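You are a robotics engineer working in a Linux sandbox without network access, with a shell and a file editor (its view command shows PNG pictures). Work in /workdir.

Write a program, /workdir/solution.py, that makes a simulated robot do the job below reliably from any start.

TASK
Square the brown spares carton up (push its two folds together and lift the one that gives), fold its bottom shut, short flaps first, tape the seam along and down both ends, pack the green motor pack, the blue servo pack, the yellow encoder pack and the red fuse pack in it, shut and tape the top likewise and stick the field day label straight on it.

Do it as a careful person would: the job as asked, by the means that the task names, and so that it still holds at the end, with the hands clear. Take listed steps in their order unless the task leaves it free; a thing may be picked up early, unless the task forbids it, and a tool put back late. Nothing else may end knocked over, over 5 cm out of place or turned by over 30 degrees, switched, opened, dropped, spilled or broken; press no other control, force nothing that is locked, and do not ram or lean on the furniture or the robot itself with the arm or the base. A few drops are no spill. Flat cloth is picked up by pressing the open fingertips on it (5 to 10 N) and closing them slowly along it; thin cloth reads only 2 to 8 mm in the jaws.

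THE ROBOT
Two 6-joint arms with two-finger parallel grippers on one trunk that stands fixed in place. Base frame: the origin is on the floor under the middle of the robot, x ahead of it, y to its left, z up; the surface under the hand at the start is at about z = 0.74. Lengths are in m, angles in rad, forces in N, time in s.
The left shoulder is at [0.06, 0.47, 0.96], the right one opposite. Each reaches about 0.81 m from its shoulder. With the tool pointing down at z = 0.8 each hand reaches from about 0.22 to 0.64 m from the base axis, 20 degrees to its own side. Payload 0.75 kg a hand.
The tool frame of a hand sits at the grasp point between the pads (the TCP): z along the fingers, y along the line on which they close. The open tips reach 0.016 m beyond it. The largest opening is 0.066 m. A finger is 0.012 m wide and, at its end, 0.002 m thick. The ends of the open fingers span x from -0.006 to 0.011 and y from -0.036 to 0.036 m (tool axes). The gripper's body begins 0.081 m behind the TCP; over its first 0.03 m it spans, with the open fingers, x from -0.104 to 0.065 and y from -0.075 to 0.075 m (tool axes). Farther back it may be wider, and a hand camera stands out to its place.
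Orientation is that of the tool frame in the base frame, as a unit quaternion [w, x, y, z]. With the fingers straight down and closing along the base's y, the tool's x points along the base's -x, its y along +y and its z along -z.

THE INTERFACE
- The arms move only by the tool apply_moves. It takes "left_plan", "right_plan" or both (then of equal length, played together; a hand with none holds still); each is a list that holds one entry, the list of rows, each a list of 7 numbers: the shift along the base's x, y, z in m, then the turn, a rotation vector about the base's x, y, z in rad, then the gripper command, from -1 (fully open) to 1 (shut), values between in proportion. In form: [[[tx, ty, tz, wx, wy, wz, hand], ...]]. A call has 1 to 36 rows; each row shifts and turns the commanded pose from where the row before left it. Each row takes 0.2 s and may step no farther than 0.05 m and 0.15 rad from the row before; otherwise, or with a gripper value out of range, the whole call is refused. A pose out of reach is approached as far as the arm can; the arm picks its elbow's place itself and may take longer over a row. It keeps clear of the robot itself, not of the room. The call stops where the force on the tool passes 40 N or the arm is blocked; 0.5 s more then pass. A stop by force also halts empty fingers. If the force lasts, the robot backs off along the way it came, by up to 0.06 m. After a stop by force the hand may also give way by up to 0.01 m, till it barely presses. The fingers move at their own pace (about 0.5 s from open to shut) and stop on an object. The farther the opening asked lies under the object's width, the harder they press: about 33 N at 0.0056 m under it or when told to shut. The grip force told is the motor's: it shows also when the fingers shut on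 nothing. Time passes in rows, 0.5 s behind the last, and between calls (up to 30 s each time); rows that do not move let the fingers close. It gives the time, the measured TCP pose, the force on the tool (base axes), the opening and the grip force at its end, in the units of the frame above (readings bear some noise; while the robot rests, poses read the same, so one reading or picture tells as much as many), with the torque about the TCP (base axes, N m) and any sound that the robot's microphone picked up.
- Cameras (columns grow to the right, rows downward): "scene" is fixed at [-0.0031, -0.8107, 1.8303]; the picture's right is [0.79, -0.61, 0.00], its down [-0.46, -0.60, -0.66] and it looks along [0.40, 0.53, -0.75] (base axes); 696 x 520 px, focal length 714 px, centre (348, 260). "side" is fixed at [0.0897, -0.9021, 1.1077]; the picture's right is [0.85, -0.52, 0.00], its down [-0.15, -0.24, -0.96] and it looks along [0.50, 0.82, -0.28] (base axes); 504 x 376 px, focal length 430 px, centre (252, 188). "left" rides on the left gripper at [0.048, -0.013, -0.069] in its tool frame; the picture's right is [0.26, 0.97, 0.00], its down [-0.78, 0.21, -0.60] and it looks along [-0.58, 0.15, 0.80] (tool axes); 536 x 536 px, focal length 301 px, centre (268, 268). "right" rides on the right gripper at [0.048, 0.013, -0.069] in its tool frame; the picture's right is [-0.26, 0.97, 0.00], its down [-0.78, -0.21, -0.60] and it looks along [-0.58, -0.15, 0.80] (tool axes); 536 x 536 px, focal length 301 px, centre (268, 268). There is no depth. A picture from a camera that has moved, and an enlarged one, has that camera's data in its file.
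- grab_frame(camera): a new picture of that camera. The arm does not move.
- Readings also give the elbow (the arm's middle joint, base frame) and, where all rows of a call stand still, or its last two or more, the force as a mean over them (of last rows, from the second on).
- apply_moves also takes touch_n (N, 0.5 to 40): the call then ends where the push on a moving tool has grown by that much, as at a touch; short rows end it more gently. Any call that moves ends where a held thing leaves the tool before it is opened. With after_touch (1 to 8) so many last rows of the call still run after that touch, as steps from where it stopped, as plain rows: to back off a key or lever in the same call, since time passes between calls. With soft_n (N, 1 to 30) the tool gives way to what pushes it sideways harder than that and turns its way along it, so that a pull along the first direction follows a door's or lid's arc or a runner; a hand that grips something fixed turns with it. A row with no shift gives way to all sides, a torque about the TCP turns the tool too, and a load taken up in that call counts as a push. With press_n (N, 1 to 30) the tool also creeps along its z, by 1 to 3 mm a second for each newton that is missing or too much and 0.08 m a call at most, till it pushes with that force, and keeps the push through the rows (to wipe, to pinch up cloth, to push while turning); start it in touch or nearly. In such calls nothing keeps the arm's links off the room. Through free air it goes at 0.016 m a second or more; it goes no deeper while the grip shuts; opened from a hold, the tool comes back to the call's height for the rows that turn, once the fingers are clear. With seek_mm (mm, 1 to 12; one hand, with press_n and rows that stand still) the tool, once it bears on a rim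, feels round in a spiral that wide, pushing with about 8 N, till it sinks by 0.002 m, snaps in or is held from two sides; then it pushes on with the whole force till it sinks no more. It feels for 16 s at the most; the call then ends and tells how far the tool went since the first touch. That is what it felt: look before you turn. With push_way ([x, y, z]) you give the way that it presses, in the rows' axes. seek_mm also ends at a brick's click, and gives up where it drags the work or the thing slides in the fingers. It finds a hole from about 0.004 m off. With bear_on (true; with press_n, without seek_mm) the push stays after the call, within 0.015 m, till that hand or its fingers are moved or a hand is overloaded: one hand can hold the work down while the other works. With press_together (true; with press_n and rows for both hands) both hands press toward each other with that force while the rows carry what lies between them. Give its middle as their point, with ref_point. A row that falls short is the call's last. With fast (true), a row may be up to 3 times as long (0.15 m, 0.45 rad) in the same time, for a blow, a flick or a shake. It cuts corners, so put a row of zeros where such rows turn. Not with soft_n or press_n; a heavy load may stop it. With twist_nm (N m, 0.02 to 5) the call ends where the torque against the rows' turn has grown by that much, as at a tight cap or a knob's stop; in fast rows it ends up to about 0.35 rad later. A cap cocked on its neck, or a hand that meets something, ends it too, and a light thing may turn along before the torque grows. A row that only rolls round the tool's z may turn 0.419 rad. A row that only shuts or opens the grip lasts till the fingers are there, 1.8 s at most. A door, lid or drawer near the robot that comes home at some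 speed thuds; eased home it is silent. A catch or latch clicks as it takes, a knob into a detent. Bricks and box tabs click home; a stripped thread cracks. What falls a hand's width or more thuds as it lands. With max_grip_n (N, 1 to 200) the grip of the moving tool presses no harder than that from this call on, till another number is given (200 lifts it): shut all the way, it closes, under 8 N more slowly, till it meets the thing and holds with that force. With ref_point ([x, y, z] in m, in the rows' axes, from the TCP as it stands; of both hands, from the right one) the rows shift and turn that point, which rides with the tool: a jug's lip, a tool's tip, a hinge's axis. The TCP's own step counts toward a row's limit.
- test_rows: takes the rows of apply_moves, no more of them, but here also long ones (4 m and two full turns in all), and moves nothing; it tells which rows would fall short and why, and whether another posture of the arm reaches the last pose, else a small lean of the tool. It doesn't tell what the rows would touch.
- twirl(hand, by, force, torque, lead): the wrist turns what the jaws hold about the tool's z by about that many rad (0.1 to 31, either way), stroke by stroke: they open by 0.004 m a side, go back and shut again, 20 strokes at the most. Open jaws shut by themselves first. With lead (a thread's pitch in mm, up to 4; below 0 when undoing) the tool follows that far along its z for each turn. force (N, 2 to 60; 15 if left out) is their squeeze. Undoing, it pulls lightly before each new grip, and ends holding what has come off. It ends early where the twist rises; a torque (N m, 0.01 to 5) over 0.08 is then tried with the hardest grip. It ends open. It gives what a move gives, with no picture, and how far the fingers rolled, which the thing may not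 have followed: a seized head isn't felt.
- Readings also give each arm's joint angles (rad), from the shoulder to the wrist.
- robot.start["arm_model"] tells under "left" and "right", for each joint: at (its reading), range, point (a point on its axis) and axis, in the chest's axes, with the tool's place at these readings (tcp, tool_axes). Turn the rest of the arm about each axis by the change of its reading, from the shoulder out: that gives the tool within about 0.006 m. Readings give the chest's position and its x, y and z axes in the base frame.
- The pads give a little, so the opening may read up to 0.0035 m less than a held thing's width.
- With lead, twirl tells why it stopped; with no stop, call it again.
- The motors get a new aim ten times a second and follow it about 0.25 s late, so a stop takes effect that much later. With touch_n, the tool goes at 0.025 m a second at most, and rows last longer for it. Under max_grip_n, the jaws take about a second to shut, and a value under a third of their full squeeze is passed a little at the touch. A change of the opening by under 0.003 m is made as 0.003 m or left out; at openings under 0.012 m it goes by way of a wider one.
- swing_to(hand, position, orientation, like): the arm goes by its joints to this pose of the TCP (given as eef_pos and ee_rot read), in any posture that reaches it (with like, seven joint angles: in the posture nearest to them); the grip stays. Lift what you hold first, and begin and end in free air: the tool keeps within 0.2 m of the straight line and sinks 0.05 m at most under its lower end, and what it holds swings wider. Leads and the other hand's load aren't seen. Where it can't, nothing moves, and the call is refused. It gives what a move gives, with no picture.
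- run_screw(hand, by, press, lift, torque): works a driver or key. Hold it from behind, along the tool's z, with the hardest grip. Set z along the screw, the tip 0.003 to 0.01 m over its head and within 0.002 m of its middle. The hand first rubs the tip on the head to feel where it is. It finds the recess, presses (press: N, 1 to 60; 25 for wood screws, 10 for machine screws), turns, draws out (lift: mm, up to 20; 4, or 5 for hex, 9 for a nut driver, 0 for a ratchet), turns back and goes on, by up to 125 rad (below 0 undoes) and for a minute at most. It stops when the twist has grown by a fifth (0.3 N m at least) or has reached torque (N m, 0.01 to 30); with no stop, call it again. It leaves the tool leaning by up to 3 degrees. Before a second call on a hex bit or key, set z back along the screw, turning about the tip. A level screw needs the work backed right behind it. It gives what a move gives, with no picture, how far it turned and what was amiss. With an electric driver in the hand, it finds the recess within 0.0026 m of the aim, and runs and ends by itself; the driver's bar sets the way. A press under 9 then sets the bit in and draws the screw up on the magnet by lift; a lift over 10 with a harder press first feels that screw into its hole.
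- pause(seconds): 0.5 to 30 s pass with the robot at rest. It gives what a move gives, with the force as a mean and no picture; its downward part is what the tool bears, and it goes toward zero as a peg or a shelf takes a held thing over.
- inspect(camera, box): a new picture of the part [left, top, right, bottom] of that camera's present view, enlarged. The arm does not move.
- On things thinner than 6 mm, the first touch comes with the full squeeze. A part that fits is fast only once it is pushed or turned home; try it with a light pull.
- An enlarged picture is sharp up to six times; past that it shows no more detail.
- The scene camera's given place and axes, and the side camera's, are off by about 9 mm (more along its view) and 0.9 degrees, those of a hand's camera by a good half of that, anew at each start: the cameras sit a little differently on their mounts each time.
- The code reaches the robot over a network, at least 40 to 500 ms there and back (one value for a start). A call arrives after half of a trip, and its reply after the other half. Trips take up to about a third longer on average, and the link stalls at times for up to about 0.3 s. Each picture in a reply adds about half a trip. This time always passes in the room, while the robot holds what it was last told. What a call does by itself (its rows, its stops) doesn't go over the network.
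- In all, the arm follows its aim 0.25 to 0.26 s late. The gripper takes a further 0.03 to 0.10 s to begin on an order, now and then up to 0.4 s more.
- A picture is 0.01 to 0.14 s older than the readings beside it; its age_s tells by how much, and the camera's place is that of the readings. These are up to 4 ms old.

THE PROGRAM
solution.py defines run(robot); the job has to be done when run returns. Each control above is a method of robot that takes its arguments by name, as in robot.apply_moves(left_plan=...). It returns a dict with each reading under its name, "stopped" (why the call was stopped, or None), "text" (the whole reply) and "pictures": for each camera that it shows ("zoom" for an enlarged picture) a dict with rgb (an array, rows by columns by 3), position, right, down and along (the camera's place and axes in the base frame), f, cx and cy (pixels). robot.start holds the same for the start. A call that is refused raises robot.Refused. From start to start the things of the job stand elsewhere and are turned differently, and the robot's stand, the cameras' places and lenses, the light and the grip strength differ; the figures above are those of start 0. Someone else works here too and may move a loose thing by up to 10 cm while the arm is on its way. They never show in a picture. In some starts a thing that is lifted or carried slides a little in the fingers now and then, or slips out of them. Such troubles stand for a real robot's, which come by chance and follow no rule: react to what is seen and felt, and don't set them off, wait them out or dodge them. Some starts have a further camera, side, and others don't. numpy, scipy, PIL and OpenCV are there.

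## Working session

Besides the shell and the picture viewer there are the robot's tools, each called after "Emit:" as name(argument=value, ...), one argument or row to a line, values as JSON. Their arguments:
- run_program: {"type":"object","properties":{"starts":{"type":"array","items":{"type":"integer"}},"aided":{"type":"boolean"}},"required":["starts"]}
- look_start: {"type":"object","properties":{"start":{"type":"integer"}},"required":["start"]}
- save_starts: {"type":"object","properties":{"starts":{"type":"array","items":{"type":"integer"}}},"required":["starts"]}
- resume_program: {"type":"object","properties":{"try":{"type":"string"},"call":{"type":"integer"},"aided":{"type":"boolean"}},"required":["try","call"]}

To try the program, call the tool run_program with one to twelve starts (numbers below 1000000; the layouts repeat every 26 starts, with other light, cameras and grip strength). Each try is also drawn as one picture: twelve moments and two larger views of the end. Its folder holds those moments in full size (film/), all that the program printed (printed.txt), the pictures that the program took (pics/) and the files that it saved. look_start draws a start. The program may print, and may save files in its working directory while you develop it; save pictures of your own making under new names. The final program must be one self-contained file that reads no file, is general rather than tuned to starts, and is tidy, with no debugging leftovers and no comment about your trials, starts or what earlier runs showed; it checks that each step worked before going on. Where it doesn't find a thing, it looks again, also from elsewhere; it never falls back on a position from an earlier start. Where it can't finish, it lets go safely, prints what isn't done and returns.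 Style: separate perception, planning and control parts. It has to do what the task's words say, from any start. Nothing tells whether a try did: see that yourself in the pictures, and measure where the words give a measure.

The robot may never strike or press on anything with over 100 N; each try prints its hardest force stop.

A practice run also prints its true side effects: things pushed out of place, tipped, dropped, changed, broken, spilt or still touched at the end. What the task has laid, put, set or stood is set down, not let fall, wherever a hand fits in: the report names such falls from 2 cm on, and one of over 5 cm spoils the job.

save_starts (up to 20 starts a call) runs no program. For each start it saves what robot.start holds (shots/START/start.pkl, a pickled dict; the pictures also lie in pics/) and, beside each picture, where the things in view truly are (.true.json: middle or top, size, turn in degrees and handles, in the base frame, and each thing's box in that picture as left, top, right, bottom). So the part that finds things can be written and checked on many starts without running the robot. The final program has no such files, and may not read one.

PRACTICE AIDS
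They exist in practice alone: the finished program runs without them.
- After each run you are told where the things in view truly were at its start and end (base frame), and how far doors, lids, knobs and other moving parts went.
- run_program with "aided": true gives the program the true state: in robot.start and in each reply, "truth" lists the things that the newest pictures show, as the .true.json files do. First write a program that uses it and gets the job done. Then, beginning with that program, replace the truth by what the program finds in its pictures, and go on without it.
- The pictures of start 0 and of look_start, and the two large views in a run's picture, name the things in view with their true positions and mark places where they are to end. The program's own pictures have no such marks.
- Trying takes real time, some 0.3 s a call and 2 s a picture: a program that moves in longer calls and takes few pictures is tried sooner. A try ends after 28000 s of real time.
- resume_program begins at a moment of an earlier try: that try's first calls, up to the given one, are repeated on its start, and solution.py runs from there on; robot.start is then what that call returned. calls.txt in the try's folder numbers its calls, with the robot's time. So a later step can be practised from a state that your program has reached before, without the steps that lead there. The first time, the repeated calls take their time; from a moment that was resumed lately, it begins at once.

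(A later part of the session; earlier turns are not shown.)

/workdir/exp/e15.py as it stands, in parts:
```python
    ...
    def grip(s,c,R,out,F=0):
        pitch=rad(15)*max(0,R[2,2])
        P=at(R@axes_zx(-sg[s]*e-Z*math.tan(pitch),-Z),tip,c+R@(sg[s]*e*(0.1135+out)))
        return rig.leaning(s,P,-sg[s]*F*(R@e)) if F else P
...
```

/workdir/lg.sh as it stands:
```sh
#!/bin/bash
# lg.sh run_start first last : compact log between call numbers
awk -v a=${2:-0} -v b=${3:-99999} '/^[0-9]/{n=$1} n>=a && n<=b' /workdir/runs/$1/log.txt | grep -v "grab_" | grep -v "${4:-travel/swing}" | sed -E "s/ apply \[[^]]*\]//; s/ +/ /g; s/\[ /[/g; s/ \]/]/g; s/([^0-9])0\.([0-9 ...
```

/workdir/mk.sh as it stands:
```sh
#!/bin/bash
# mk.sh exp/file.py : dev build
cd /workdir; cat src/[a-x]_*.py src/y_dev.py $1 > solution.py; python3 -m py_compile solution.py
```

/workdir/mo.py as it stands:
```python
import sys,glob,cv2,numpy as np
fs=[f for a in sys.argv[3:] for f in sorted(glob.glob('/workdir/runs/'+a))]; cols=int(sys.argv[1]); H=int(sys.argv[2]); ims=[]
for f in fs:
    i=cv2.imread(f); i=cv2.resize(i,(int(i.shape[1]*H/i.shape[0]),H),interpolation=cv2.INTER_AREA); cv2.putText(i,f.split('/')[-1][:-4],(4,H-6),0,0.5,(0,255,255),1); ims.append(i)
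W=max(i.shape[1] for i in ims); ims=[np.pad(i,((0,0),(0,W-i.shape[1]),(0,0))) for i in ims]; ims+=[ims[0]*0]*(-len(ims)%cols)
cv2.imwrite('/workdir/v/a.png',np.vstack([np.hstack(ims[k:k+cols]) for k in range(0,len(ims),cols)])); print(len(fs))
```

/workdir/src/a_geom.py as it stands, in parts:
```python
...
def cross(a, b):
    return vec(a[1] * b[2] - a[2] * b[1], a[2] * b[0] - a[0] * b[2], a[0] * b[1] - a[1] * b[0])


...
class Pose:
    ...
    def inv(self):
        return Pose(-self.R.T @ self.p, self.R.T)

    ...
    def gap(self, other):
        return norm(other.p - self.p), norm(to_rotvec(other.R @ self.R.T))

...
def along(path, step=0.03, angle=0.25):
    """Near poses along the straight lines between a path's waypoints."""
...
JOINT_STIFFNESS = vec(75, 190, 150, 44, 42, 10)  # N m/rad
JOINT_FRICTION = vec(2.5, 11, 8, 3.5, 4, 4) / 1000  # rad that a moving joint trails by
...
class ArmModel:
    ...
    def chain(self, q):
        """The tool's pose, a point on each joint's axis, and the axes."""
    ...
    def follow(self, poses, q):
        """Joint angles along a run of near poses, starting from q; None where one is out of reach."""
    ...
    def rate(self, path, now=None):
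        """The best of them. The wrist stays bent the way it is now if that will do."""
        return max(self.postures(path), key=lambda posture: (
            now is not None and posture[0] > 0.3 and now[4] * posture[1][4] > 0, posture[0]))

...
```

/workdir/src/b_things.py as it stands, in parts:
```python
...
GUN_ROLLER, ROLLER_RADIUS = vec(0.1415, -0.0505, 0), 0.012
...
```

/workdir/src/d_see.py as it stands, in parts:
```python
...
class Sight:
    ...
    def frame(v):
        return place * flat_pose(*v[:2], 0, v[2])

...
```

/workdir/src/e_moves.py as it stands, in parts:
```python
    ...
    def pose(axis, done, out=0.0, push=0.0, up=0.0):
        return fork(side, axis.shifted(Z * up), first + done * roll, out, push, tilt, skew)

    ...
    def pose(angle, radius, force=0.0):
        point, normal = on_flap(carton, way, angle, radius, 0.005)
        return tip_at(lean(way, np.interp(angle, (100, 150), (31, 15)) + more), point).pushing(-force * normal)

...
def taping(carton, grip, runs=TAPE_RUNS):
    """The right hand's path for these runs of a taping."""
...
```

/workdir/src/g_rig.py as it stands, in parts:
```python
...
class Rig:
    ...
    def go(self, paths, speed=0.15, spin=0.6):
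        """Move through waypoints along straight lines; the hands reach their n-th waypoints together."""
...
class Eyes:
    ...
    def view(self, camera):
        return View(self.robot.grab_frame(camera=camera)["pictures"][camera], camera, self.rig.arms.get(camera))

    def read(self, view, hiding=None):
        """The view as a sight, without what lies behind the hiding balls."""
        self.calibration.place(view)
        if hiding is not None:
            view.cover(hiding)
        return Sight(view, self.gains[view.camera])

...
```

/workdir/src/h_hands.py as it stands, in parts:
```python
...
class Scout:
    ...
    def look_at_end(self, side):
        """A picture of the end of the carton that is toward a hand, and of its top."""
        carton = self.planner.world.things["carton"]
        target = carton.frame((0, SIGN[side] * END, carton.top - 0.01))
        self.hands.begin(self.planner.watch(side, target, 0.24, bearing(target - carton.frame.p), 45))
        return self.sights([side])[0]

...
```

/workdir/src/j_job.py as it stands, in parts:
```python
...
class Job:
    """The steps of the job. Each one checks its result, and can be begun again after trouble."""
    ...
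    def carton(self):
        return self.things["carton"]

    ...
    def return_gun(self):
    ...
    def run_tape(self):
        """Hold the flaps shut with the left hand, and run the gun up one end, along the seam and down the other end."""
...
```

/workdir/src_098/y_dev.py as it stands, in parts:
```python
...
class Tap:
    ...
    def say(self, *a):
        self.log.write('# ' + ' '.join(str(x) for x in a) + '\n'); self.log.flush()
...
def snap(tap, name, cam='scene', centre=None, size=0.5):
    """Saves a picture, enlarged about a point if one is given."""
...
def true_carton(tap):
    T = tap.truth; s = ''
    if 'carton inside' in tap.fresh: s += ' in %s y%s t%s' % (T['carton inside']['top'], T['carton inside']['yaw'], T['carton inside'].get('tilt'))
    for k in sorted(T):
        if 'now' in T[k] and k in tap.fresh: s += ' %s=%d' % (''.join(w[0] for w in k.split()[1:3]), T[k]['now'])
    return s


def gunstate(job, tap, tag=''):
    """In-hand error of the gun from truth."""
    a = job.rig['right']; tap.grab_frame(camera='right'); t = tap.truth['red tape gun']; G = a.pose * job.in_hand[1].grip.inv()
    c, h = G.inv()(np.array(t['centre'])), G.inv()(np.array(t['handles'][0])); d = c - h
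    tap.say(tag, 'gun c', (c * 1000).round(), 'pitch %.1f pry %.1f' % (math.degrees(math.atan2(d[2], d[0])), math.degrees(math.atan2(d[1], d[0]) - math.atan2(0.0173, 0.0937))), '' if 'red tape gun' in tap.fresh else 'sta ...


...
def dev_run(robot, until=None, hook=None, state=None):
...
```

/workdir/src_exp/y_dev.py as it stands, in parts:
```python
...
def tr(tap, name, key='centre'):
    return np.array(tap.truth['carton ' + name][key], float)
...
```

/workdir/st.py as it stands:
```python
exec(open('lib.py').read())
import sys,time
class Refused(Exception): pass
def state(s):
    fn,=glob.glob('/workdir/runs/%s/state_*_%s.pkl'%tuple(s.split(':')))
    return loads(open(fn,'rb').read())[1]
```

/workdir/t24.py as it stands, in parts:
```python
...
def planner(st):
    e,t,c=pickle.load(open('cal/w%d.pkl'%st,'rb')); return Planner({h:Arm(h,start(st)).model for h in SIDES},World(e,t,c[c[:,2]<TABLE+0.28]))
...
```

View /workdir/v/a.png

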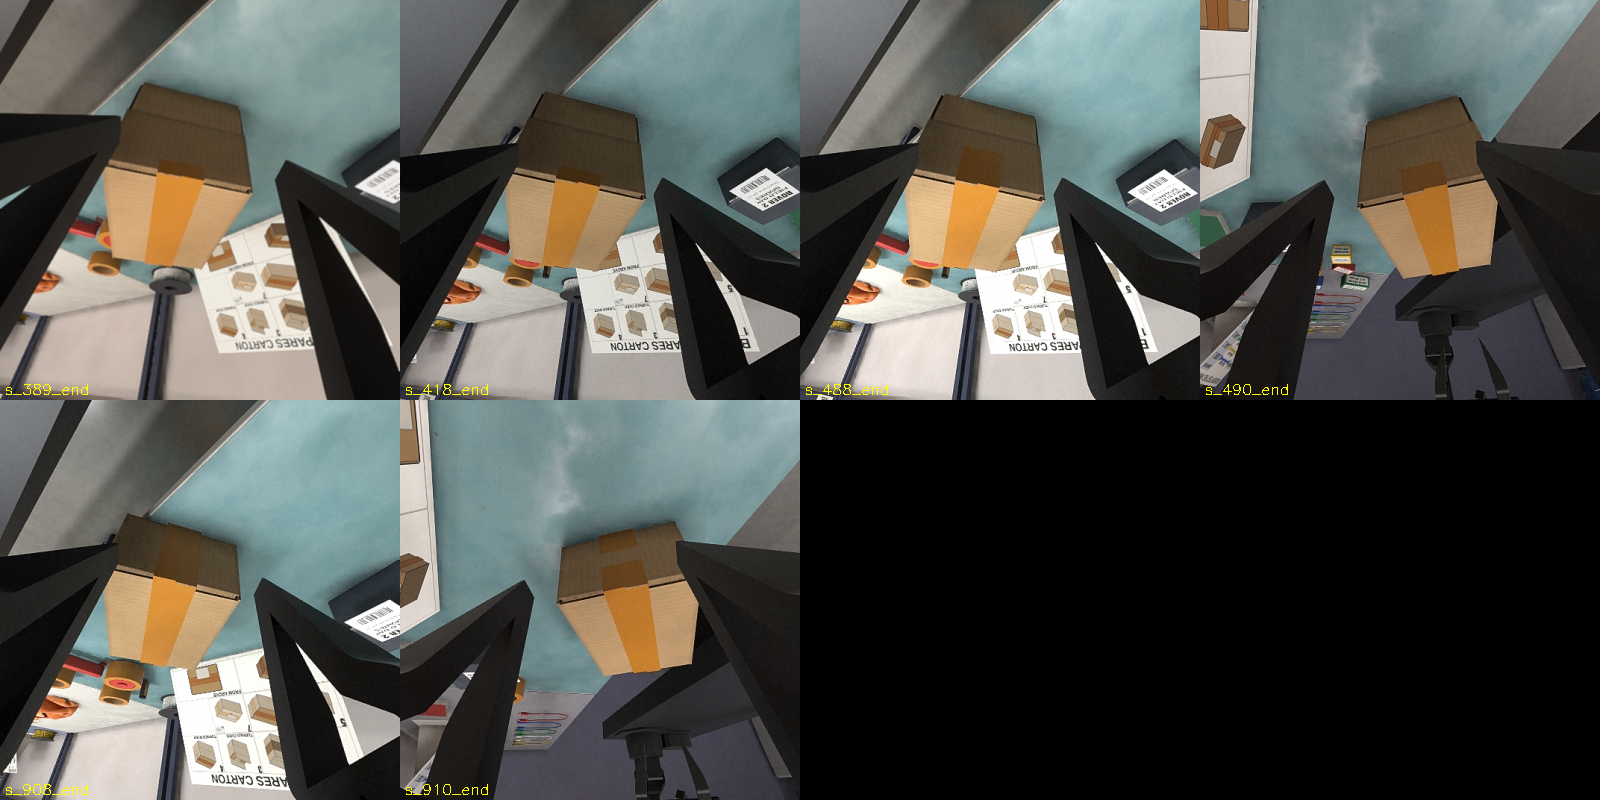

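```bash
cd /workdir; sed -n 1,201p src/b_things.py | grep -n -i "gun\|roller\|TALL\|END\b" | head -40; for r in 18 24 19 20; do echo == $r; grep -v "grab_\|travel/swing" runs/102_start$r/log.txt | awk '/find_held_gun/{f++} f==1' | grep -B1 -A0 "" | awk '/return_gun/{exit} {print}' | sed -E "s/ apply \[[^]]*\]//; s/ +/ /g; s/\[ /[/g; s/ \]/]/g; s/([^0-9])0\.([0-9])/\1.\2/g" | cut -c1-200; done
```

```text
66:LONG, SHORT, TALL, FLAP, BOARD = 0.22, 0.15, 0.102, 0.075, 0.0035
68:STAY = 0.6  # the part of a bend that stays in a crease
70:END, SIDE = LONG / 2 + BOARD, SHORT / 2 + BOARD  # from the standing carton's middle to its outer faces
76:    Its frame is on the table under the long wall that lies on it: x runs to the fold that lifts, y to the top end.
93:                for length, width in ((half, TALL / 2), (half - 0.003, TALL / 2 + FLAP - 0.001))]
96:        across = (-TALL / 2 - FLAP, TALL / 2 + FLAP)
97:        return ([Block.spanning(self.frame * Pose(k * self.rise), (-END, END), across, (0, 2 * BOARD)) for k in (0, 1)]
116:        self.hinge = TALL + (FLAP if inverted else BOARD / 2)
135:        parts = [Block.spanning(self.frame, (-SIDE, SIDE), (-END, END), (0, self.hinge))]
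137:            reach, width, height = (END, SHORT, self.hinge - INSET) if k < 2 else (SIDE, LONG, self.hinge)
140:            parts.append(Block.spanning(hinge, (-BOARD / 2, BOARD / 2), (-width / 2, width / 2), (0, FLAP)))
147:# The tape gun in its own frame, as it lies: x from the handle to the roller, z up along the roll's axis.
148:GUN_LEVEL = 0.029
149:GUN_WEIGHT, GUN_BALANCE = 4.5, vec(0.025, 0.005, 0)
150:GUN_HUB = vec(0.0345, 0.008, 0)
151:GUN_ROLLER, ROLLER_RADIUS = vec(0.1415, -0.0505, 0), 0.012
153:# How it can rest on the table: as it should, upside down, on its roll, and on its roller.
154:GUN_RESTS = [Pose(Z * height, turn(Y, -rad(pitch)) @ turn(X, rad(roll))) * Pose(-GUN_HUB)
155:             for height, pitch, roll in ((GUN_LEVEL, 0, 0), (GUN_LEVEL, 0, 180), (0.054, 21, -90), (0.057, 7, 90))]
158:class Gun:
166:        points = drum(Pose(), *GUN_HUB[:2], 0.054, -0.024, 0.024)
175:        return [drum(self.frame, *GUN_HUB[:2], 0.0365, 0.026, 0.027), self.handle.corners()]
178:# The label in its own frame: x runs from its free end to the end that sticks on the feeder.
196:COLOURS = {**{name: name for name in PACKS}, "carton": "brown", "gun": "red", "feeder": "white"}
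197:TITLES = {**{name: name + " pack" for name in PACKS}, "carton": "carton", "gun": "tape gun", "feeder": "label"}
== 18
# find_held_gun (.524 -.235 -37.2) up0 z[.6 -.7 .5] .2s 
349 t=512.6 attempt/tape/run_tape |l p[.389 -.102 .989] e[-5 -1 4] f[1 0 2] g66
350 t=514.2 attempt/tape/run_tape |l p[.388 -.099 .934] e[-5 2 -1] f[0 0 25] g66
351 t=516.5 tape/run_tape/reach |r p[.495 -.23 1.056] e[2 1 7] f[0 0 -3] g22
352 t=517.3 run_tape/reach/settle |r p[.493 -.23 1.049] e[0 1 0] f[0 0 -4] g22
353 t=518.5 g/meet/roll |r p[.484 -.218 1.048] e[2 -1 -1] f[7 -1 -4] g22
354 t=519.5 g/meet/roll |r p[.482 -.216 1.047] e[2 -2 -2] f[7 -2 -4] g22
# met carton(.420 -.138 39.3) inv [90. 90. 70. 70.] [6.6 -2. -3.8]
355 t=526.5 tape/run_tape/roll |r p[.412 -.135 1.097] e[2 -5 -9] f[-1 -4 2] g22 || heard: rip, rip, rip
356 t=528.0 attempt/tape/run_tape |l p[.387 -.094 .964] e[0 -1 -1] f[2 -1 -2] g66
357 t=529.2 tape/run_tape/set_jaws |l p[.386 -.094 .964] e[-1 -1 -1] f[2 -4 -2] g0
358 t=532.1 attempt/tape/run_tape |l p[.428 -.053 .933] e[1 2 0] f[0 0 17] g0
359 t=538.7 tape/run_tape/roll |r p[.267 .045 1.046] e[0 -1 -5] f[1 -6 2] g22 || heard: rip, rip, rip, rip, rip
360 t=542.9 tape/run_tape/roll |r p[.239 .08 1.027] e[1 -1 9] f[0 0 -2] g22
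361 t=543.6 tape/run_tape/settle |r p[.239 .081 1.018] e[0 0 0] f[0 0 -3] g22
362 t=544.6 g/meet/roll |r p[.243 .073 1.013] e[0 -2 -5] f[-3 10 -5] g22 || heard: rip
363 t=545.4 g/meet/roll |r p[.247 .07 1.016] e[1 -1 -2] f[-5 10 -2] g22
364 t=546.3 g/meet/roll |r p[.246 .067 1.02] e[-4 1 2] f[-5 12 -2] g22
# met carton(.427 -.147 39.3) inv [90. 90. 70. 70.] [-4.9 12.5 -2.1]
365 t=553.9 tape/run_tape/roll |r p[.283 .027 1.044] e[2 -1 6] f[0 -5 -5] g22 || heard: snap
366 t=556.2 attempt/tape/run_tape |l p[.428 -.054 1.017] e[1 1 -2] f[2 -2 -2] g0
367 t=560.6 tape/run_tape/roll |r p[.485 -.216 1.158] e[4 0 4] f[4 3 -2] g22
== 24
# find_held_gun (.479 -.280 -43.7) up0 z[.5 -.7 .5] .2s 
379 t=541.1 attempt/tape/run_tape |l p[.359 -.134 .989] e[-3 -1 4] f[1 0 2] g66
380 t=542.6 attempt/tape/run_tape |l p[.359 -.129 .934] e[-4 3 -1] f[0 0 20] g66
381 t=545.0 tape/run_tape/reach |r p[.456 -.262 1.062] e[1 3 7] f[0 1 -2] g22
382 t=545.9 run_tape/reach/settle |r p[.455 -.266 1.054] e[1 -1 0] f[0 1 -3] g22
383 t=547.3 g/meet/roll |r p[.445 -.253 1.052] e[1 -2 -2] f[5 -3 -4] g22
384 t=548.1 g/meet/roll |r p[.444 -.25 1.053] e[2 -3 -1] f[4 -5 -5] g22
# met carton(.387 -.172 34.9) inv [90. 90. 70. 70.] [4.1 -4.8 -4.6]
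385 t=555.0 tape/run_tape/roll |r p[.383 -.163 1.102] e[3 -5 -9] f[0 -4 3] g22 || heard: rip, rip, rip
386 t=556.6 attempt/tape/run_tape |l p[.357 -.125 .964] e[0 -1 -1] f[1 -3 -2] g66
387 t=557.8 tape/run_tape/set_jaws |l p[.357 -.125 .963] e[0 -2 -1] f[2 -2 -2] g0
388 t=560.8 attempt/tape/run_tape |l p[.4 -.089 .932] e[0 1 -1] f[1 0 16] g0
389 t=567.6 tape/run_tape/roll |r p[.249 .03 1.049] e[0 0 -5] f[1 -6 1] g22 || heard: rip, rip, rip, rip, rip
390 t=571.7 tape/run_tape/roll |r p[.224 .067 1.029] e[0 0 8] f[-1 2 -2] g22
391 t=572.5 tape/run_tape/settle |r p[.224 .067 1.022] e[0 0 1] f[0 0 -1] g22
392 t=573.5 g/meet/roll |r p[.225 .06 1.016] e[-2 -1 -5] f[-3 13 -4] g22 || heard: rip
# met carton(.388 -.174 34.9) inv [90. 90. 70. 70.] [-2.9 12.6 -4.2]
393 t=581.3 tape/run_tape/roll |r p[.26 .017 1.05] e[1 0 7] f[0 -6 -6] g22
394 t=583.5 attempt/tape/run_tape |l p[.4 -.09 1.015] e[0 -1 -3] f[2 -1 -2] g0
395 t=587.8 tape/run_tape/roll |r p[.44 -.242 1.165] e[1 0 6] f[4 4 -2] g22 || heard: snap
== 19
# find_held_gun (.523 -.232 -43.5) up0 z[.5 -.7 .5] .2s 
372 t=531.1 attempt/tape/run_tape |l p[.401 -.093 .985] e[-3 -1 0] f[1 -1 2] g66
373 t=532.6 attempt/tape/run_tape |l p[.399 -.09 .932] e[-6 1 -3] f[1 0 20] g66
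374 t=535.1 tape/run_tape/reach |r p[.512 -.215 1.057] e[2 2 9] f[0 1 -1] g22
375 t=535.9 run_tape/reach/settle |r p[.509 -.217 1.049] e[-1 0 1] f[0 1 -2] g22
376 t=537.1 g/meet/roll |r p[.502 -.207 1.047] e[3 -3 -1] f[6 -3 -3] g22
# met carton(.434 -.133 38.6) inv [90. 90. 70. 70.] [5.9 -2.8 -3.4]
377 t=544.0 tape/run_tape/roll |r p[.434 -.126 1.092] e[2 -6 -13] f[-2 -4 3] g23 || heard: rip, rip, rip
378 t=545.6 attempt/tape/run_tape |l p[.397 -.086 .964] e[-1 -3 -1] f[2 -2 -2] g66
379 t=546.8 tape/run_tape/set_jaws |l p[.397 -.086 .964] e[-1 -2 -1] f[2 -2 -2] g0
380 t=549.8 attempt/tape/run_tape |l p[.444 -.049 .932] e[2 2 -2] f[2 -3 15] g0
381 t=556.3 tape/run_tape/roll |r p[.29 .057 1.042] e[-1 0 -8] f[0 -6 0] g23 || heard: rip, rip, rip, rip, rip
382 t=560.3 tape/run_tape/roll |r p[.263 .091 1.027] e[0 -1 9] f[-1 0 -2] g22
383 t=561.1 tape/run_tape/settle |r p[.263 .092 1.017] e[0 0 -1] f[-1 -3 -3] g22
384 t=562.0 g/meet/roll |r p[.268 .085 1.01] e[1 -2 -7] f[-2 12 -5] g22 || heard: rip
385 t=562.8 g/meet/roll |r p[.268 .083 1.011] e[-2 -1 -7] f[-3 14 -6] g22
# met carton(.438 -.138 38.6) inv [90. 90. 70. 70.] [-3.2 13.7 -5.7]
386 t=570.3 tape/run_tape/roll |r p[.302 .044 1.045] e[1 0 9] f[-1 -6 -5] g23 || heard: rip, snap
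387 t=572.5 attempt/tape/run_tape |l p[.443 -.051 1.016] e[1 0 -3] f[1 -1 -2] g0
388 t=576.8 tape/run_tape/roll |r p[.5 -.202 1.158] e[2 0 5] f[5 4 -2] g23
== 20
# find_held_gun (.506 -.233 -43.4) up0 z[.5 -.7 .5] .2s 
343 t=481.0 attempt/tape/run_tape |l p[.383 -.096 .987] e[-2 -3 2] f[0 -1 1] g66
344 t=482.6 attempt/tape/run_tape |l p[.381 -.091 .933] e[-5 1 -2] f[1 1 19] g66
345 t=484.9 tape/run_tape/reach |r p[.486 -.22 1.057] e[1 2 8] f[0 0 -1] g22
346 t=485.7 run_tape/reach/settle |r p[.487 -.221 1.049] e[1 1 0] f[0 0 -2] g22
347 t=486.4 run_tape/reach/settle |r p[.484 -.222 1.047] e[-2 0 -2] f[4 2 -5] g22
348 t=487.6 g/meet/roll |r p[.477 -.214 1.049] e[3 -6 0] f[7 -3 -5] g22
349 t=488.4 g/meet/roll |r p[.476 -.212 1.048] e[0 -2 -1] f[5 -4 -2] g22
350 t=489.1 g/meet/roll |r p[.476 -.212 1.049] e[1 -4 0] f[5 -3 -4] g22
# met carton(.414 -.134 37.9) inv [90. 90. 70. 70.] [4.9 -3.2 -4.2]
351 t=496.1 tape/run_tape/roll |r p[.41 -.129 1.098] e[1 -6 -8] f[0 -3 4] g22 || heard: rip, rip, rip
352 t=497.7 attempt/tape/run_tape |l p[.379 -.086 .96] e[0 -2 -5] f[1 -1 -3] g66
353 t=498.8 tape/run_tape/set_jaws |l p[.379 -.086 .962] e[0 -1 -3] f[0 -2 -2] g0
354 t=501.8 attempt/tape/run_tape |l p[.425 -.049 .933] e[2 3 -1] f[2 -3 16] g0
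355 t=508.4 tape/run_tape/roll |r p[.271 .055 1.048] e[2 -1 -3] f[0 -6 2] g22 || heard: rip, rip, rip, rip, rip
356 t=512.3 tape/run_tape/roll |r p[.242 .09 1.028] e[0 -2 9] f[-1 0 -2] g22
357 t=513.1 tape/run_tape/settle |r p[.242 .093 1.018] e[0 2 0] f[0 -6 -5] g22
358 t=514.1 g/meet/roll |r p[.246 .084 1.011] e[0 -2 -7] f[-2 14 -5] g22 || heard: rip
359 t=514.8 g/meet/roll |r p[.246 .083 1.011] e[-2 0 -7] f[-4 13 -5] g22
# met carton(.416 -.137 37.9) inv [90. 90. 70. 70.] [-3.6 12.6 -4.7]
360 t=522.4 tape/run_tape/roll |r p[.279 .045 1.046] e[0 0 8] f[0 -6 -5] g22 || heard: rip, rip, snap
361 t=524.6 attempt/tape/run_tape |l p[.424 -.049 1.016] e[1 2 -3] f[0 -1 -2] g0
362 t=528.9 tape/run_tape/roll |r p[.475 -.202 1.161] e[3 3 7] f[3 4 -2] g22
```

```bash
cd /workdir; cat exp/r.py; cat exp/q6.py; ls runs/102_start24/state_05* runs/102_start18/state_05*; sed -n 145,178p src/b_things.py; grep -h "heard" runs/09[0-9]_start*/log.txt runs/102*/log.txt | grep "run_tape/roll" | awk '{print}' | grep snap | sed 's/.*heard: //' | sort | uniq -c
```

```text
def hook(job,tap):
    after(job,'meet',lambda: tap.say('met',describe(job.carton),job.rig['right'].force))
    for n in ('bend','pack','label'): after(job,n,lambda: snap(tap,'c','scene',job.carton.frame((0,0,0.1)),0.5))
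    f=Scout.look_at_end
    def g(self,side):
        s=f(self,side); cv2.imwrite('s_%03d_end.png'%tap.n,s.view.rgb[...,::-1]); return s
    Scout.look_at_end=g
    r=Job.recover; n=[0]
    def rec(self):
        snap(tap,'fail','scene'); n[0]+=1
        if n[0]>3: raise SystemExit
        r(self)
    Job.recover=rec
def run(robot):
    try: dev_run(robot, hook=hook, state='078_start8:593')
    except SystemExit: pass
def hook(job,tap):
    f=Rig.push
    def push(self,paths,speed):
        go=Rig.go
        def g(self,p,*a):
            go(self,p,*a); tap.grab_frame(camera='scene')
            tap.say('T',true_carton(tap), *[ '%s %.1fN %s'%((job.carton.frame.inv()(job.rig[s].pose(TIP))*1000).round(), norm(p[s].load[:3]), ((job.rig[s].q-job.rig[s].aimed)*1000).round() if s=='left' else '') for s in SIDES])
        Rig.go=g
        try: f(self,paths,speed)
        finally: Rig.go=go
    Rig.push=push
    try: WHAT(job)
    except Trouble: pass
    return True
WHAT=lambda job: job.bend(folding_long, 8, LONG_FLAPS, 48)
def run(robot):
    dev_run(robot, hook=hook, state='095_start13:326')
runs/102_start18/state_05_319.pkl
runs/102_start18/state_05_323.pkl
runs/102_start18/state_05_333.pkl
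runs/102_start18/state_05_396.pkl
runs/102_start18/state_05_404.pkl
runs/102_start18/state_05_412.pkl
runs/102_start24/state_05_351.pkl
runs/102_start24/state_05_355.pkl
runs/102_start24/state_05_363.pkl
runs/102_start24/state_05_425.pkl
runs/102_start24/state_05_433.pkl


# The tape gun in its own frame, as it lies: x from the handle to the roller, z up along the roll's axis.
GUN_LEVEL = 0.029
GUN_WEIGHT, GUN_BALANCE = 4.5, vec(0.025, 0.005, 0)
GUN_HUB = vec(0.0345, 0.008, 0)
GUN_ROLLER, ROLLER_RADIUS = vec(0.1415, -0.0505, 0), 0.012

# How it can rest on the table: as it should, upside down, on its roll, and on its roller.
GUN_RESTS = [Pose(Z * height, turn(Y, -rad(pitch)) @ turn(X, rad(roll))) * Pose(-GUN_HUB)
             for height, pitch, roll in ((GUN_LEVEL, 0, 0), (GUN_LEVEL, 0, 180), (0.054, 21, -90), (0.057, 7, 90))]


class Gun:
    def __init__(self, frame):
        self.frame = frame
        self.handle = Block.spanning(frame, (-0.153, -0.027), (-0.0265, -0.008), (-0.017, 0.017))
        self.up = round(frame.R[2, 2])  # 1 as it should lie, 0 on edge, -1 upside down

    def roll(self):
        """The roll of tape; upside down, the part that the side plate leaves in view."""
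        points = drum(Pose(), *GUN_HUB[:2], 0.054, -0.024, 0.024)
        return self.frame(points[(points[:, 1] > 0.02) | (self.up >= 0)])

    def blocks(self):
        return [self.handle, Block.spanning(self.frame, (-0.03, 0.088), (-0.046, 0.062), (-0.029, 0.029)),
                Block.spanning(self.frame, (0.08, 0.154), (-0.063, -0.02), (-0.029, 0.029))]

    def pieces(self):
        """Its red parts."""
        return [drum(self.frame, *GUN_HUB[:2], 0.0365, 0.026, 0.027), self.handle.corners()]


# The label in its own frame: x runs from its free end to the end that sticks on the feeder.
      3 rip, rip, snap
      1 rip, rip, snap, rip, snap
     11 rip, snap
      2 snap
```

```bash
cd /workdir; cat > exp/q7.py <<'E'
def hook(job,tap):
    f=Job.roll
    def roll(self,run,speed,spin=0.6):
        if run!='cut': return f(self,run,speed,spin)
        arm=self.rig['right']; grip=self.in_hand[1].grip
        poses=along([arm.aim]+taping(self.carton,grip,[run]),0.012,0.12)
        for k,p in enumerate(poses):
            self.rig.go({'right':p},speed,spin)
            snap(tap,'k%02d'%k,'right')
            gunstate(job,tap)
            C=self.carton.frame.inv()
            tap.say('roller',(C(arm.pose(grip.inv()(GUN_ROLLER)))*1000).round(),'aim',(C(arm.aim(grip.inv()(GUN_ROLLER)))*1000).round(),C.R@arm.force,true_carton(tap))
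    Job.roll=roll
    job.run_tape(); job.return_gun()
    s=job.scout.look_at_end('left'); cv2.imwrite('s_%03d_end.png'%tap.n,s.view.rgb[...,::-1])
    return True
def run(robot):
    dev_run(robot, hook=hook, state='102_start24:363')
E
./mk.sh exp/q7.py
```

```text
(no output)
```

Emit:
resume_program(
  try="102_start24",
  call=363,
  aided=true,
)

```text
start 24: the program ran to its end; ended at 624 s after 90 calls; force stops 0; side effects: none; picture: runs/103_start24/film.png
truly, at the start (base frame, m): brown spares carton middle [0.484, -0.228, 0.742], turned -121.0 degrees; green motor pack middle [0.374, 0.03, 0.76], turned -94.0 degrees; brown spares carton inside top [0.446, -0.205, 0.818], turned -121.0 degrees; blue servo pack middle [0.451, 0.077, 0.757], turned 84.0 degrees; yellow encoder pack middle [0.443, 0.164, 0.759], turned -89.0 degrees; red fuse pack middle [0.339, 0.149, 0.752], turned 55.0 degrees; field day label middle [0.593, 0.065, 0.815], turned -72.0 degrees; brown spares carton back bottom flap middle [0.331, -0.311, 0.751], turned to 0.0 degrees (shut 90.0, open 0.0); brown spares carton front bottom flap middle [0.408, -0.182, 0.742], turned to 0.0 degrees (shut 90.0, open 0.0); brown spares carton right bottom flap middle [0.317, -0.343, 0.744], turned to -0.0 degrees (shut 90.0, open 0.0); brown spares carton left bottom flap middle [0.429, -0.154, 0.748], turned to 0.0 degrees (shut 90.0, open 0.0); brown spares carton back wall middle [0.408, -0.356, 0.751], turned to 178.0 degrees (shut 90.0, open 0.0); brown spares carton right wall middle [0.39, -0.387, 0.744], turned to 2.0 degrees (shut 90.0, open 0.0); brown spares carton left wall middle [0.502, -0.198, 0.748], turned to 2.0 degrees (shut 90.0, open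 0.0); brown spares carton back top flap middle [0.484, -0.402, 0.751], turned to 0.0 degrees (shut 90.0, open 0.0); brown spares carton right top flap middle [0.463, -0.43, 0.744], turned to -0.0 degrees (shut 90.0, open 0.0)
truly, at the end (base frame, m): brown spares carton middle [0.319, -0.223, 0.866], turned -56.0 degrees; green motor pack middle [0.4, 0.398, 0.76], turned -11.0 degrees; brown spares carton inside top [0.383, -0.18, 0.911], turned -56.0 degrees; blue servo pack middle [0.544, 0.435, 0.757], turned 175.0 degrees; yellow encoder pack middle [0.479, 0.197, 0.759], turned 12.0 degrees; red fuse pack middle [0.459, 0.297, 0.752], turned 156.0 degrees; field day label middle [0.593, 0.065, 0.815], turned -72.0 degrees; red tape gun middle [0.512, -0.577, 0.769], turned 9.0 degrees; brown spares carton left bottom flap middle [0.341, -0.117, 0.911], turned to 93.2 degrees (shut 90.0, open 0.0); brown spares carton left wall middle [0.319, -0.086, 0.866], turned to 91.6 degrees (shut 90.0, open 0.0); parcel tape roll middle [0.42, -0.77, 0.764], turned 90.0 degrees; brown spares carton back bottom flap middle [0.412, -0.155, 0.917], turned to 90.4 degrees (shut 90.0, open 0.0); brown spares carton front bottom flap middle [0.351, -0.202, 0.917], turned to 90.4 degrees (shut 90.0, open 0.0); brown spares carton left top flap middle [0.319, -0.086, 0.782], turned to 0.0 degrees (shut 90.0, open 0.0); brown spares carton back wall middle [0.444, -0.134, 0.866], turned to 88.4 degrees (shut 90.0, open 0.0); parcel tape roll middle [0.64, -0.77, 0.764], turned 90.0 degrees
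truly, parts that move: brown spares carton back bottom flap turns from 90 (shut) to 0 (open) degrees: 0 at the start, -41.7 to 90.5 on the way, 90.4 at the end; brown spares carton front bottom flap turns from 90 (shut) to 0 (open) degrees: 0 at the start, -25.4 to 90.5 on the way, 90.4 at the end; brown spares carton right bottom flap turns from 90 (shut) to 0 (open) degrees: -0 at the start, -0 to 155.7 on the way, 94.5 at the end; brown spares carton left bottom flap turns from 90 (shut) to 0 (open) degrees: 0 at the start, 0 to 153 on the way, 93.2 at the end; brown spares carton back wall turns from 90 (shut) to 0 (open) degrees: 178 at the start, 45 to 178 on the way, 88.4 at the end; brown spares carton right wall turns from 90 (shut) to 0 (open) degrees: 2 at the start, 2 to 135 on the way, 91.6 at the end; brown spares carton left wall turns from 90 (shut) to 0 (open) degrees: 2 at the start, 2 to 135 on the way, 91.6 at the end; brown spares carton back top flap turns from 90 (shut) to 0 (open) degrees: 0 at the start, -1.8 to 4.9 on the way, 0.8 at the end
```

```bash
cd /workdir; W=190 ./lg.sh 103_start24 380 460 | grep -v "find_\|return_gun" | cut -c1-190; python3 mo.py 5 320 "103_start24/s_*"
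```

```text
380 543s dev_run/hook/run_tape |l p[.359 -.129 .934] e[-4 3 -1] f[2 -1 19] g66
381 545s hook/run_tape/reach |r p[.457 -.262 1.06] e[1 3 6] f[1 1 -2] g22
382 546s run_tape/reach/settle |r p[.457 -.264 1.053] e[1 0 0] f[-1 0 -3] g22
383 547s meet/roll/roll |r p[.448 -.25 1.054] e[2 -1 0] f[6 -3 -3] g22
384 548s meet/roll/roll |r p[.446 -.249 1.053] e[3 -2 0] f[3 -5 -4] g22
385 555s run_tape/roll/roll |r p[.384 -.163 1.101] e[2 -5 -9] f[1 -4 4] g22 || heard: rip, rip, rip
386 556s dev_run/hook/run_tape |l p[.356 -.126 .962] e[-1 -2 -3] f[1 -2 -3] g66
387 558s hook/run_tape/set_jaws |l p[.356 -.125 .963] e[-1 -1 -2] f[1 -2 -2] g0
388 561s dev_run/hook/run_tape |l p[.401 -.088 .933] e[2 2 -1] f[0 0 16] g0
389 567s run_tape/roll/roll |r p[.251 .03 1.048] e[0 0 -6] f[1 -5 0] g22 || heard: rip, rip, rip, rip, rip
390 572s run_tape/roll/roll |r p[.226 .065 1.029] e[1 -2 9] f[0 0 -2] g22
391 572s hook/run_tape/settle |r p[.226 .066 1.018] e[1 0 -3] f[-1 -2 -3] g22
392 573s meet/roll/roll |r p[.226 .061 1.012] e[-3 0 -8] f[-4 13 -6] g22 || heard: rip
393 574s hook/run_tape/roll |r p[.226 .061 1.012] e[-3 0 -8] f[-3 13 -6] g22
# gun c [-3. -1. 4.] pitch .7 pry 1.7 
# roller [-3. 125. 166.] aim [-0. 126. 171.] [4.496 12.224 -6.1] in [.382, -.18, .911] y-56.0 tNone bb=90 bt=0 bw=88 fb=90 lb=93 lt=0 lw=91 rb=94
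396 575s hook/run_tape/roll |r p[.226 .061 1.006] e[-4 1 -7] f[-4 12 -4] g22
# gun c [-3. -0. 4.] pitch 1.0 pry 1.6 
# roller [-3. 125. 160.] aim [-0. 126. 162.] [3.293 11.722 -4.4] in [.382, -.18, .911] y-56.0 tNone bb=90 bt=0 bw=88 fb=90 lb=93 lt=0 lw=91 rb=94
399 576s hook/run_tape/roll |r p[.226 .059 1.] e[-4 0 -6] f[-3 8 -2] g22 || heard: rip
# gun c [-3. -1. 4.] pitch .7 pry 1.5 
# roller [-3. 125. 153.] aim [-0. 125. 154.] [1.613 8.261 -1.9] in [.382, -.18, .911] y-56.0 tNone bb=90 bt=0 bw=88 fb=90 lb=93 lt=0 lw=91 rb=94
402 578s hook/run_tape/roll |r p[.23 .051 .999] e[-7 1 -7] f[-3 12 -4] g22
# gun c [-3. -0. 4.] pitch 1.0 pry 1.5 
# roller [-4. 125. 139.] aim [-0. 125. 141.] [4.439 12.142 -4.2] in [.382, -.18, .911] y-56.0 tNone bb=90 bt=0 bw=88 fb=90 lb=93 lt=0 lw=91 rb=94
405 579s hook/run_tape/roll |r p[.235 .043 1.] e[-8 2 -6] f[-4 11 -5] g22 || heard: rip
# gun c [-1. 0. 3.] pitch .7 pry 1.9 
# roller [-5. 126. 127.] aim [-0. 125. 129.] [3.31 11.222 -5.1] in [.382, -.18, .911] y-56.0 tNone bb=90 bt=0 bw=88 fb=90 lb=93 lt=0 lw=91 rb=94
408 581s hook/run_tape/roll |r p[.242 .034 1.006] e[-7 2 -6] f[-3 12 -5] g22
# gun c [-3. -0. 4.] pitch .4 pry 1.4 
# roller [-5. 126. 123.] aim [-0. 125. 126.] [4.064 11.429 -5.1] in [.382, -.18, .911] y-56.0 tNone bb=90 bt=0 bw=88 fb=90 lb=93 lt=0 lw=91 rb=94
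411 582s hook/run_tape/roll |r p[.247 .027 1.013] e[-8 3 -5] f[-4 11 -5] g22
# gun c [-1. -0. 5.] pitch .8 pry 1.6 
# roller [-4. 127. 122.] aim [-0. 124. 124.] [3.45 11.247 -5.1] in [.382, -.181, .911] y-56.0 tNone bb=90 bt=0 bw=88 fb=90 lb=93 lt=0 lw=91 rb=94
414 583s hook/run_tape/roll |r p[.253 .018 1.019] e[-8 3 -5] f[-4 11 -5] g22
# gun c [-2. 0. 5.] pitch 1.2 pry 1.7 
# roller [-4. 128. 120.] aim [-0. 124. 123.] [2.918 11.009 -4.6] in [.382, -.181, .911] y-56.0 tNone bb=90 bt=0 bw=88 fb=90 lb=93 lt=0 lw=91 rb=94
417 585s hook/run_tape/roll |r p[.26 .011 1.025] e[-7 4 -5] f[-3 11 -5] g22 || heard: snap
# gun c [-1. 1. 5.] pitch .4 pry 2.0 
# roller [-3. 128. 120.] aim [-0. 125. 123.] [3.746 10.797 -5.2] in [.382, -.181, .911] y-56.0 tNone bb=90 bt=0 bw=88 fb=90 lb=93 lt=0 lw=91 rb=94
420 586s hook/run_tape/roll |r p[.265 .003 1.032] e[-8 5 -4] f[-3 10 -3] g22
# gun c [-1. 0. 5.] pitch .7 pry 1.4 
# roller [-4. 130. 121.] aim [-0. 125. 123.] [3.649 10.133 -2.9] in [.382, -.181, .911] y-56.0 tNone bb=90 bt=0 bw=88 fb=90 lb=93 lt=0 lw=91 rb=94
423 588s hook/run_tape/roll |r p[.267 .003 1.031] e[-3 1 0] f[-1 -3 -4] g22
# gun c [-2. -0. 5.] pitch .5 pry 1.3 
# roller [-2. 130. 119.] aim [-0. 130. 118.] [-2.511 -2.029 -4.3] in [.383, -.18, .911] y-56.0 tNone bb=90 bt=0 bw=88 fb=90 lb=93 lt=0 lw=91 rb=94
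426 589s hook/run_tape/roll |r p[.268 .008 1.026] e[0 2 -1] f[-1 -4 -5] g22
# gun c [-1. 0. 5.] pitch .8 pry 1.4 
# roller [1. 136. 113.] aim [-0. 135. 114.] [-3.05 -2.628 -4.7] in [.383, -.18, .911] y-56.0 tNone bb=90 bt=0 bw=88 fb=90 lb=93 lt=0 lw=91 rb=94
429 590s hook/run_tape/roll |r p[.263 .014 1.033] e[1 2 -1] f[-1 -5 -4] g22
# gun c [-2. 1. 5.] pitch .7 pry 1.6 
# roller [2. 144. 120.] aim [-0. 143. 121.] [-3.875 -3.637 -4.5] in [.383, -.18, .911] y-56.0 tNone bb=90 bt=0 bw=88 fb=90 lb=93 lt=0 lw=91 rb=94
432 592s hook/run_tape/roll |r p[.259 .021 1.041] e[0 2 -1] f[0 -6 -5] g22
# gun c [-1. 0. 5.] pitch .7 pry 1.3 
# roller [2. 152. 128.] aim [-0. 150. 129.] [-4.126 -5.047 -5.1] in [.383, -.18, .911] y-56.0 tNone bb=90 bt=0 bw=88 fb=90 lb=93 lt=0 lw=91 rb=94
435 594s dev_run/hook/run_tape |l p[.4 -.09 1.015] e[0 0 -4] f[1 -1 -2] g0
436 599s run_tape/roll/roll |r p[.44 -.239 1.163] e[1 1 5] f[3 4 -3] g22
452 624s begin/travel/set_jaws |l p[.261 .008 1.022] e[-1 1 -1] f[3 -4 0] g66
15
```

View /workdir/v/a.png

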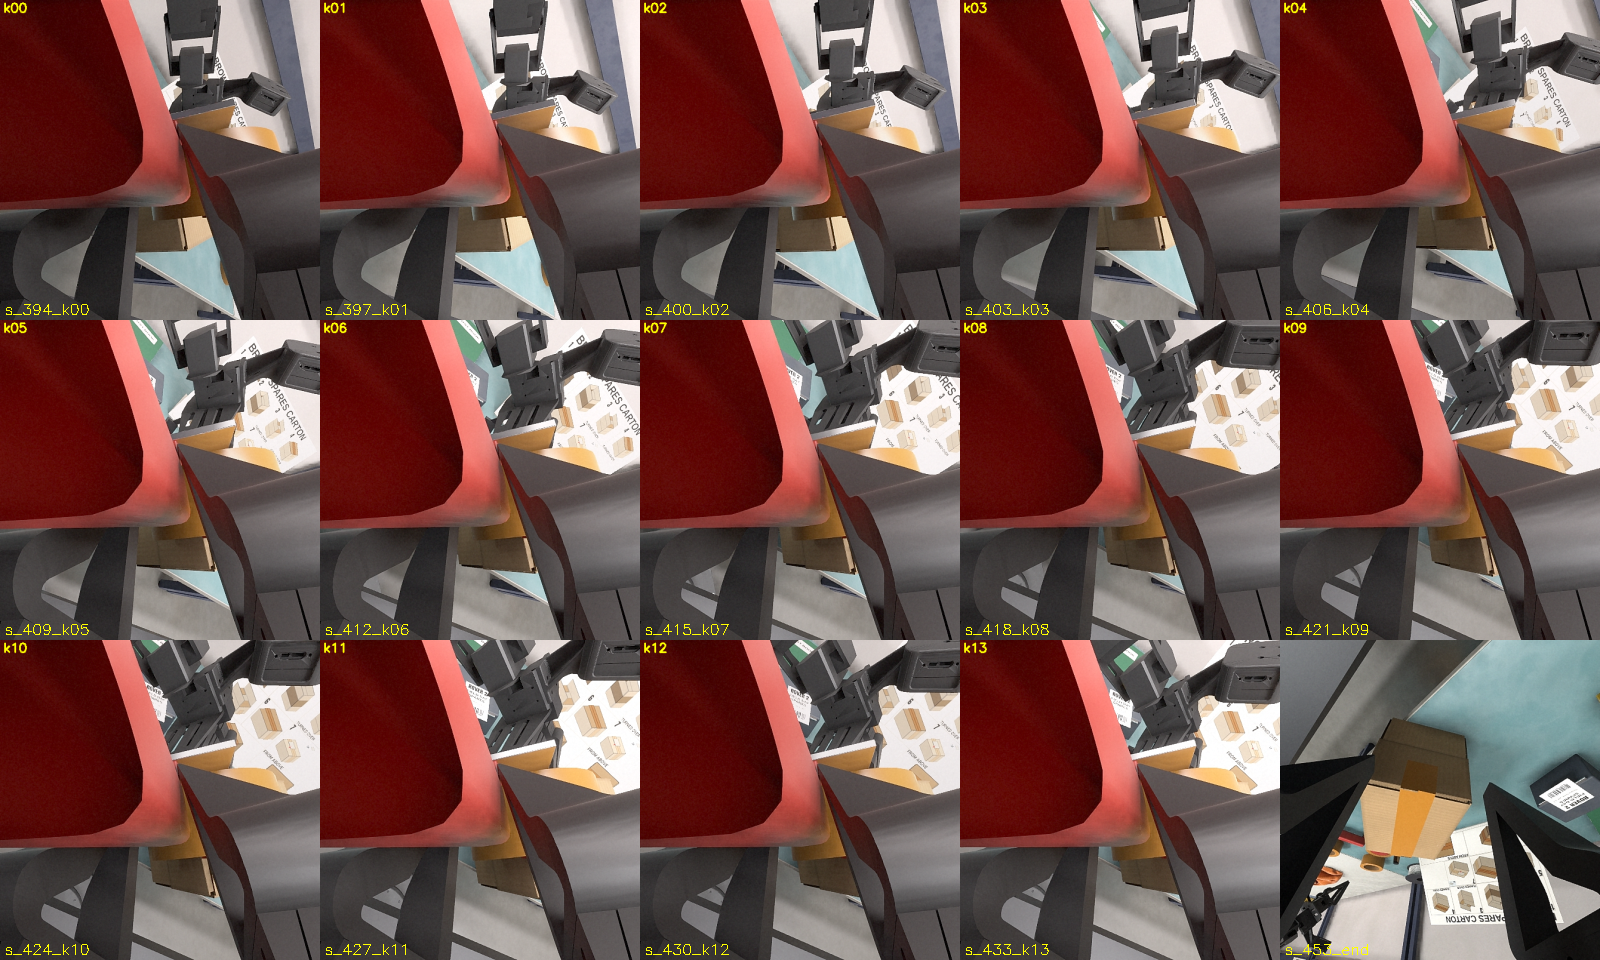

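```bash
cd /workdir; cat > /tmp/t.py <<'E'
exec(open('st.py').read())
for s in ('102_start24:363','102_start18:333'):
    J=state(s); c=J.carton; m=J.planner.models['right']; grip=J.in_hand[1].grip
    path=taping(c,grip); q=m.rate(path,J.rig['right'].q)[1]; tr=m.follow(along(path),q); P=along(path)
    for run in ('meet near end','climb','meet far end','cut'):
        for p in taping(c,grip,[run]):
            k=np.argmin([sum(p.gap(o)) for o in P]); q=tr[k]
            tool,pts,ax=m.chain(q); r=tool(grip.inv()(GUN_ROLLER)); J_=np.cross(ax,r-pts)
            w=c.frame.R[:,1]
            print(run,np.round(q,2),'soft %.1f mm/N'%(1000*((J_@w)**2/JOINT_STIFFNESS).sum()),'fric',np.round(np.abs(J_@w)*JOINT_FRICTION*1000,1))
E
python3 /tmp/t.py
```

```text
meet near end [ 0.59 -0.18  2.14  2.33 -0.25  0.5 ] soft 6.7 mm/N fric [1.1 0.  0.  0.7 0.7 0.6]
climb [ 0.63 -0.22  2.05  2.47 -0.37  0.33] soft 6.7 mm/N fric [1.1 0.  0.1 0.8 0.6 0.6]
climb [ 0.66 -0.23  2.02  2.43 -0.43  0.34] soft 6.8 mm/N fric [1.1 0.  0.2 0.8 0.6 0.6]
climb [ 0.73 -0.23  1.97  2.36 -0.52  0.37] soft 6.8 mm/N fric [1.1 0.  0.3 0.9 0.7 0.6]
climb [ 0.86 -0.2   1.97  2.19 -0.62  0.55] soft 7.0 mm/N fric [1.1 0.1 0.6 0.8 0.8 0.6]
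climb [ 0.87 -0.2   1.99  2.15 -0.61  0.6 ] soft 7.0 mm/N fric [1.1 0.1 0.7 0.8 0.8 0.6]
climb [ 1.01 -0.15  1.94  2.09 -0.73  0.71] soft 7.1 mm/N fric [1.1 0.1 1.  0.7 0.9 0.6]
meet far end [ 1.6   0.66  1.24  1.79 -1.46  0.68] soft 4.6 mm/N fric [1.1 0.5 1.7 0.1 0.8 0.4]
cut [ 1.59  0.66  1.27  1.79 -1.44  0.73] soft 4.7 mm/N fric [1.1 0.6 1.8 0.1 0.8 0.4]
cut [ 1.56  0.56  1.41  1.84 -1.34  0.88] soft 5.6 mm/N fric [1.1 0.8 2.  0.2 0.9 0.5]
cut [ 1.45  0.3   1.63  1.93 -1.1   1.06] soft 7.0 mm/N fric [1.1 0.8 2.2 0.4 1.  0.6]
cut [ 1.47  0.34  1.61  1.93 -1.11  1.08] soft 7.0 mm/N fric [1.1 0.9 2.2 0.3 1.  0.6]
cut [ 1.49  0.36  1.53  1.96 -1.15  1.02] soft 7.0 mm/N fric [1.1 0.8 2.2 0.4 1.  0.6]
meet near end [ 0.58 -0.01  1.95  2.62 -0.21  0.17] soft 6.8 mm/N fric [1.2 0.1 0.3 0.7 0.4 0.6]
climb [ 0.61 -0.05  1.88  2.67 -0.33  0.09] soft 7.0 mm/N fric [1.2 0.  0.2 0.8 0.3 0.6]
climb [ 0.64 -0.06  1.85  2.6  -0.38  0.13] soft 7.1 mm/N fric [1.2 0.  0.1 0.8 0.4 0.6]
climb [ 0.7  -0.07  1.81  2.5  -0.46  0.19] soft 7.2 mm/N fric [1.2 0.  0.  0.9 0.5 0.6]
climb [ 0.81 -0.06  1.81  2.29 -0.53  0.4 ] soft 7.4 mm/N fric [1.2 0.  0.3 0.8 0.7 0.6]
climb [ 0.82 -0.05  1.83  2.25 -0.52  0.45] soft 7.4 mm/N fric [1.2 0.  0.4 0.8 0.7 0.6]
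climb [ 0.95 -0.03  1.8   2.16 -0.63  0.58] soft 7.6 mm/N fric [1.2 0.1 0.7 0.8 0.8 0.6]
meet far end [ 1.56  0.68  1.2   1.76 -1.36  0.64] soft 5.2 mm/N fric [1.2 0.4 1.5 0.2 0.8 0.4]
cut [ 1.56  0.69  1.23  1.76 -1.34  0.69] soft 5.3 mm/N fric [1.2 0.6 1.6 0.1 0.8 0.4]
cut [ 1.52  0.59  1.36  1.81 -1.23  0.83] soft 6.1 mm/N fric [1.2 0.7 1.8 0.2 0.9 0.5]
cut [ 1.4   0.35  1.56  1.93 -0.99  0.98] soft 7.6 mm/N fric [1.2 0.7 1.9 0.5 1.  0.6]
cut [ 1.42  0.38  1.55  1.92 -1.    1.  ] soft 7.6 mm/N fric [1.2 0.8 1.9 0.4 1.  0.6]
cut [ 1.44  0.4   1.47  1.96 -1.05  0.95] soft 7.6 mm/N fric [1.2 0.7 1.9 0.5 1.  0.6]
```

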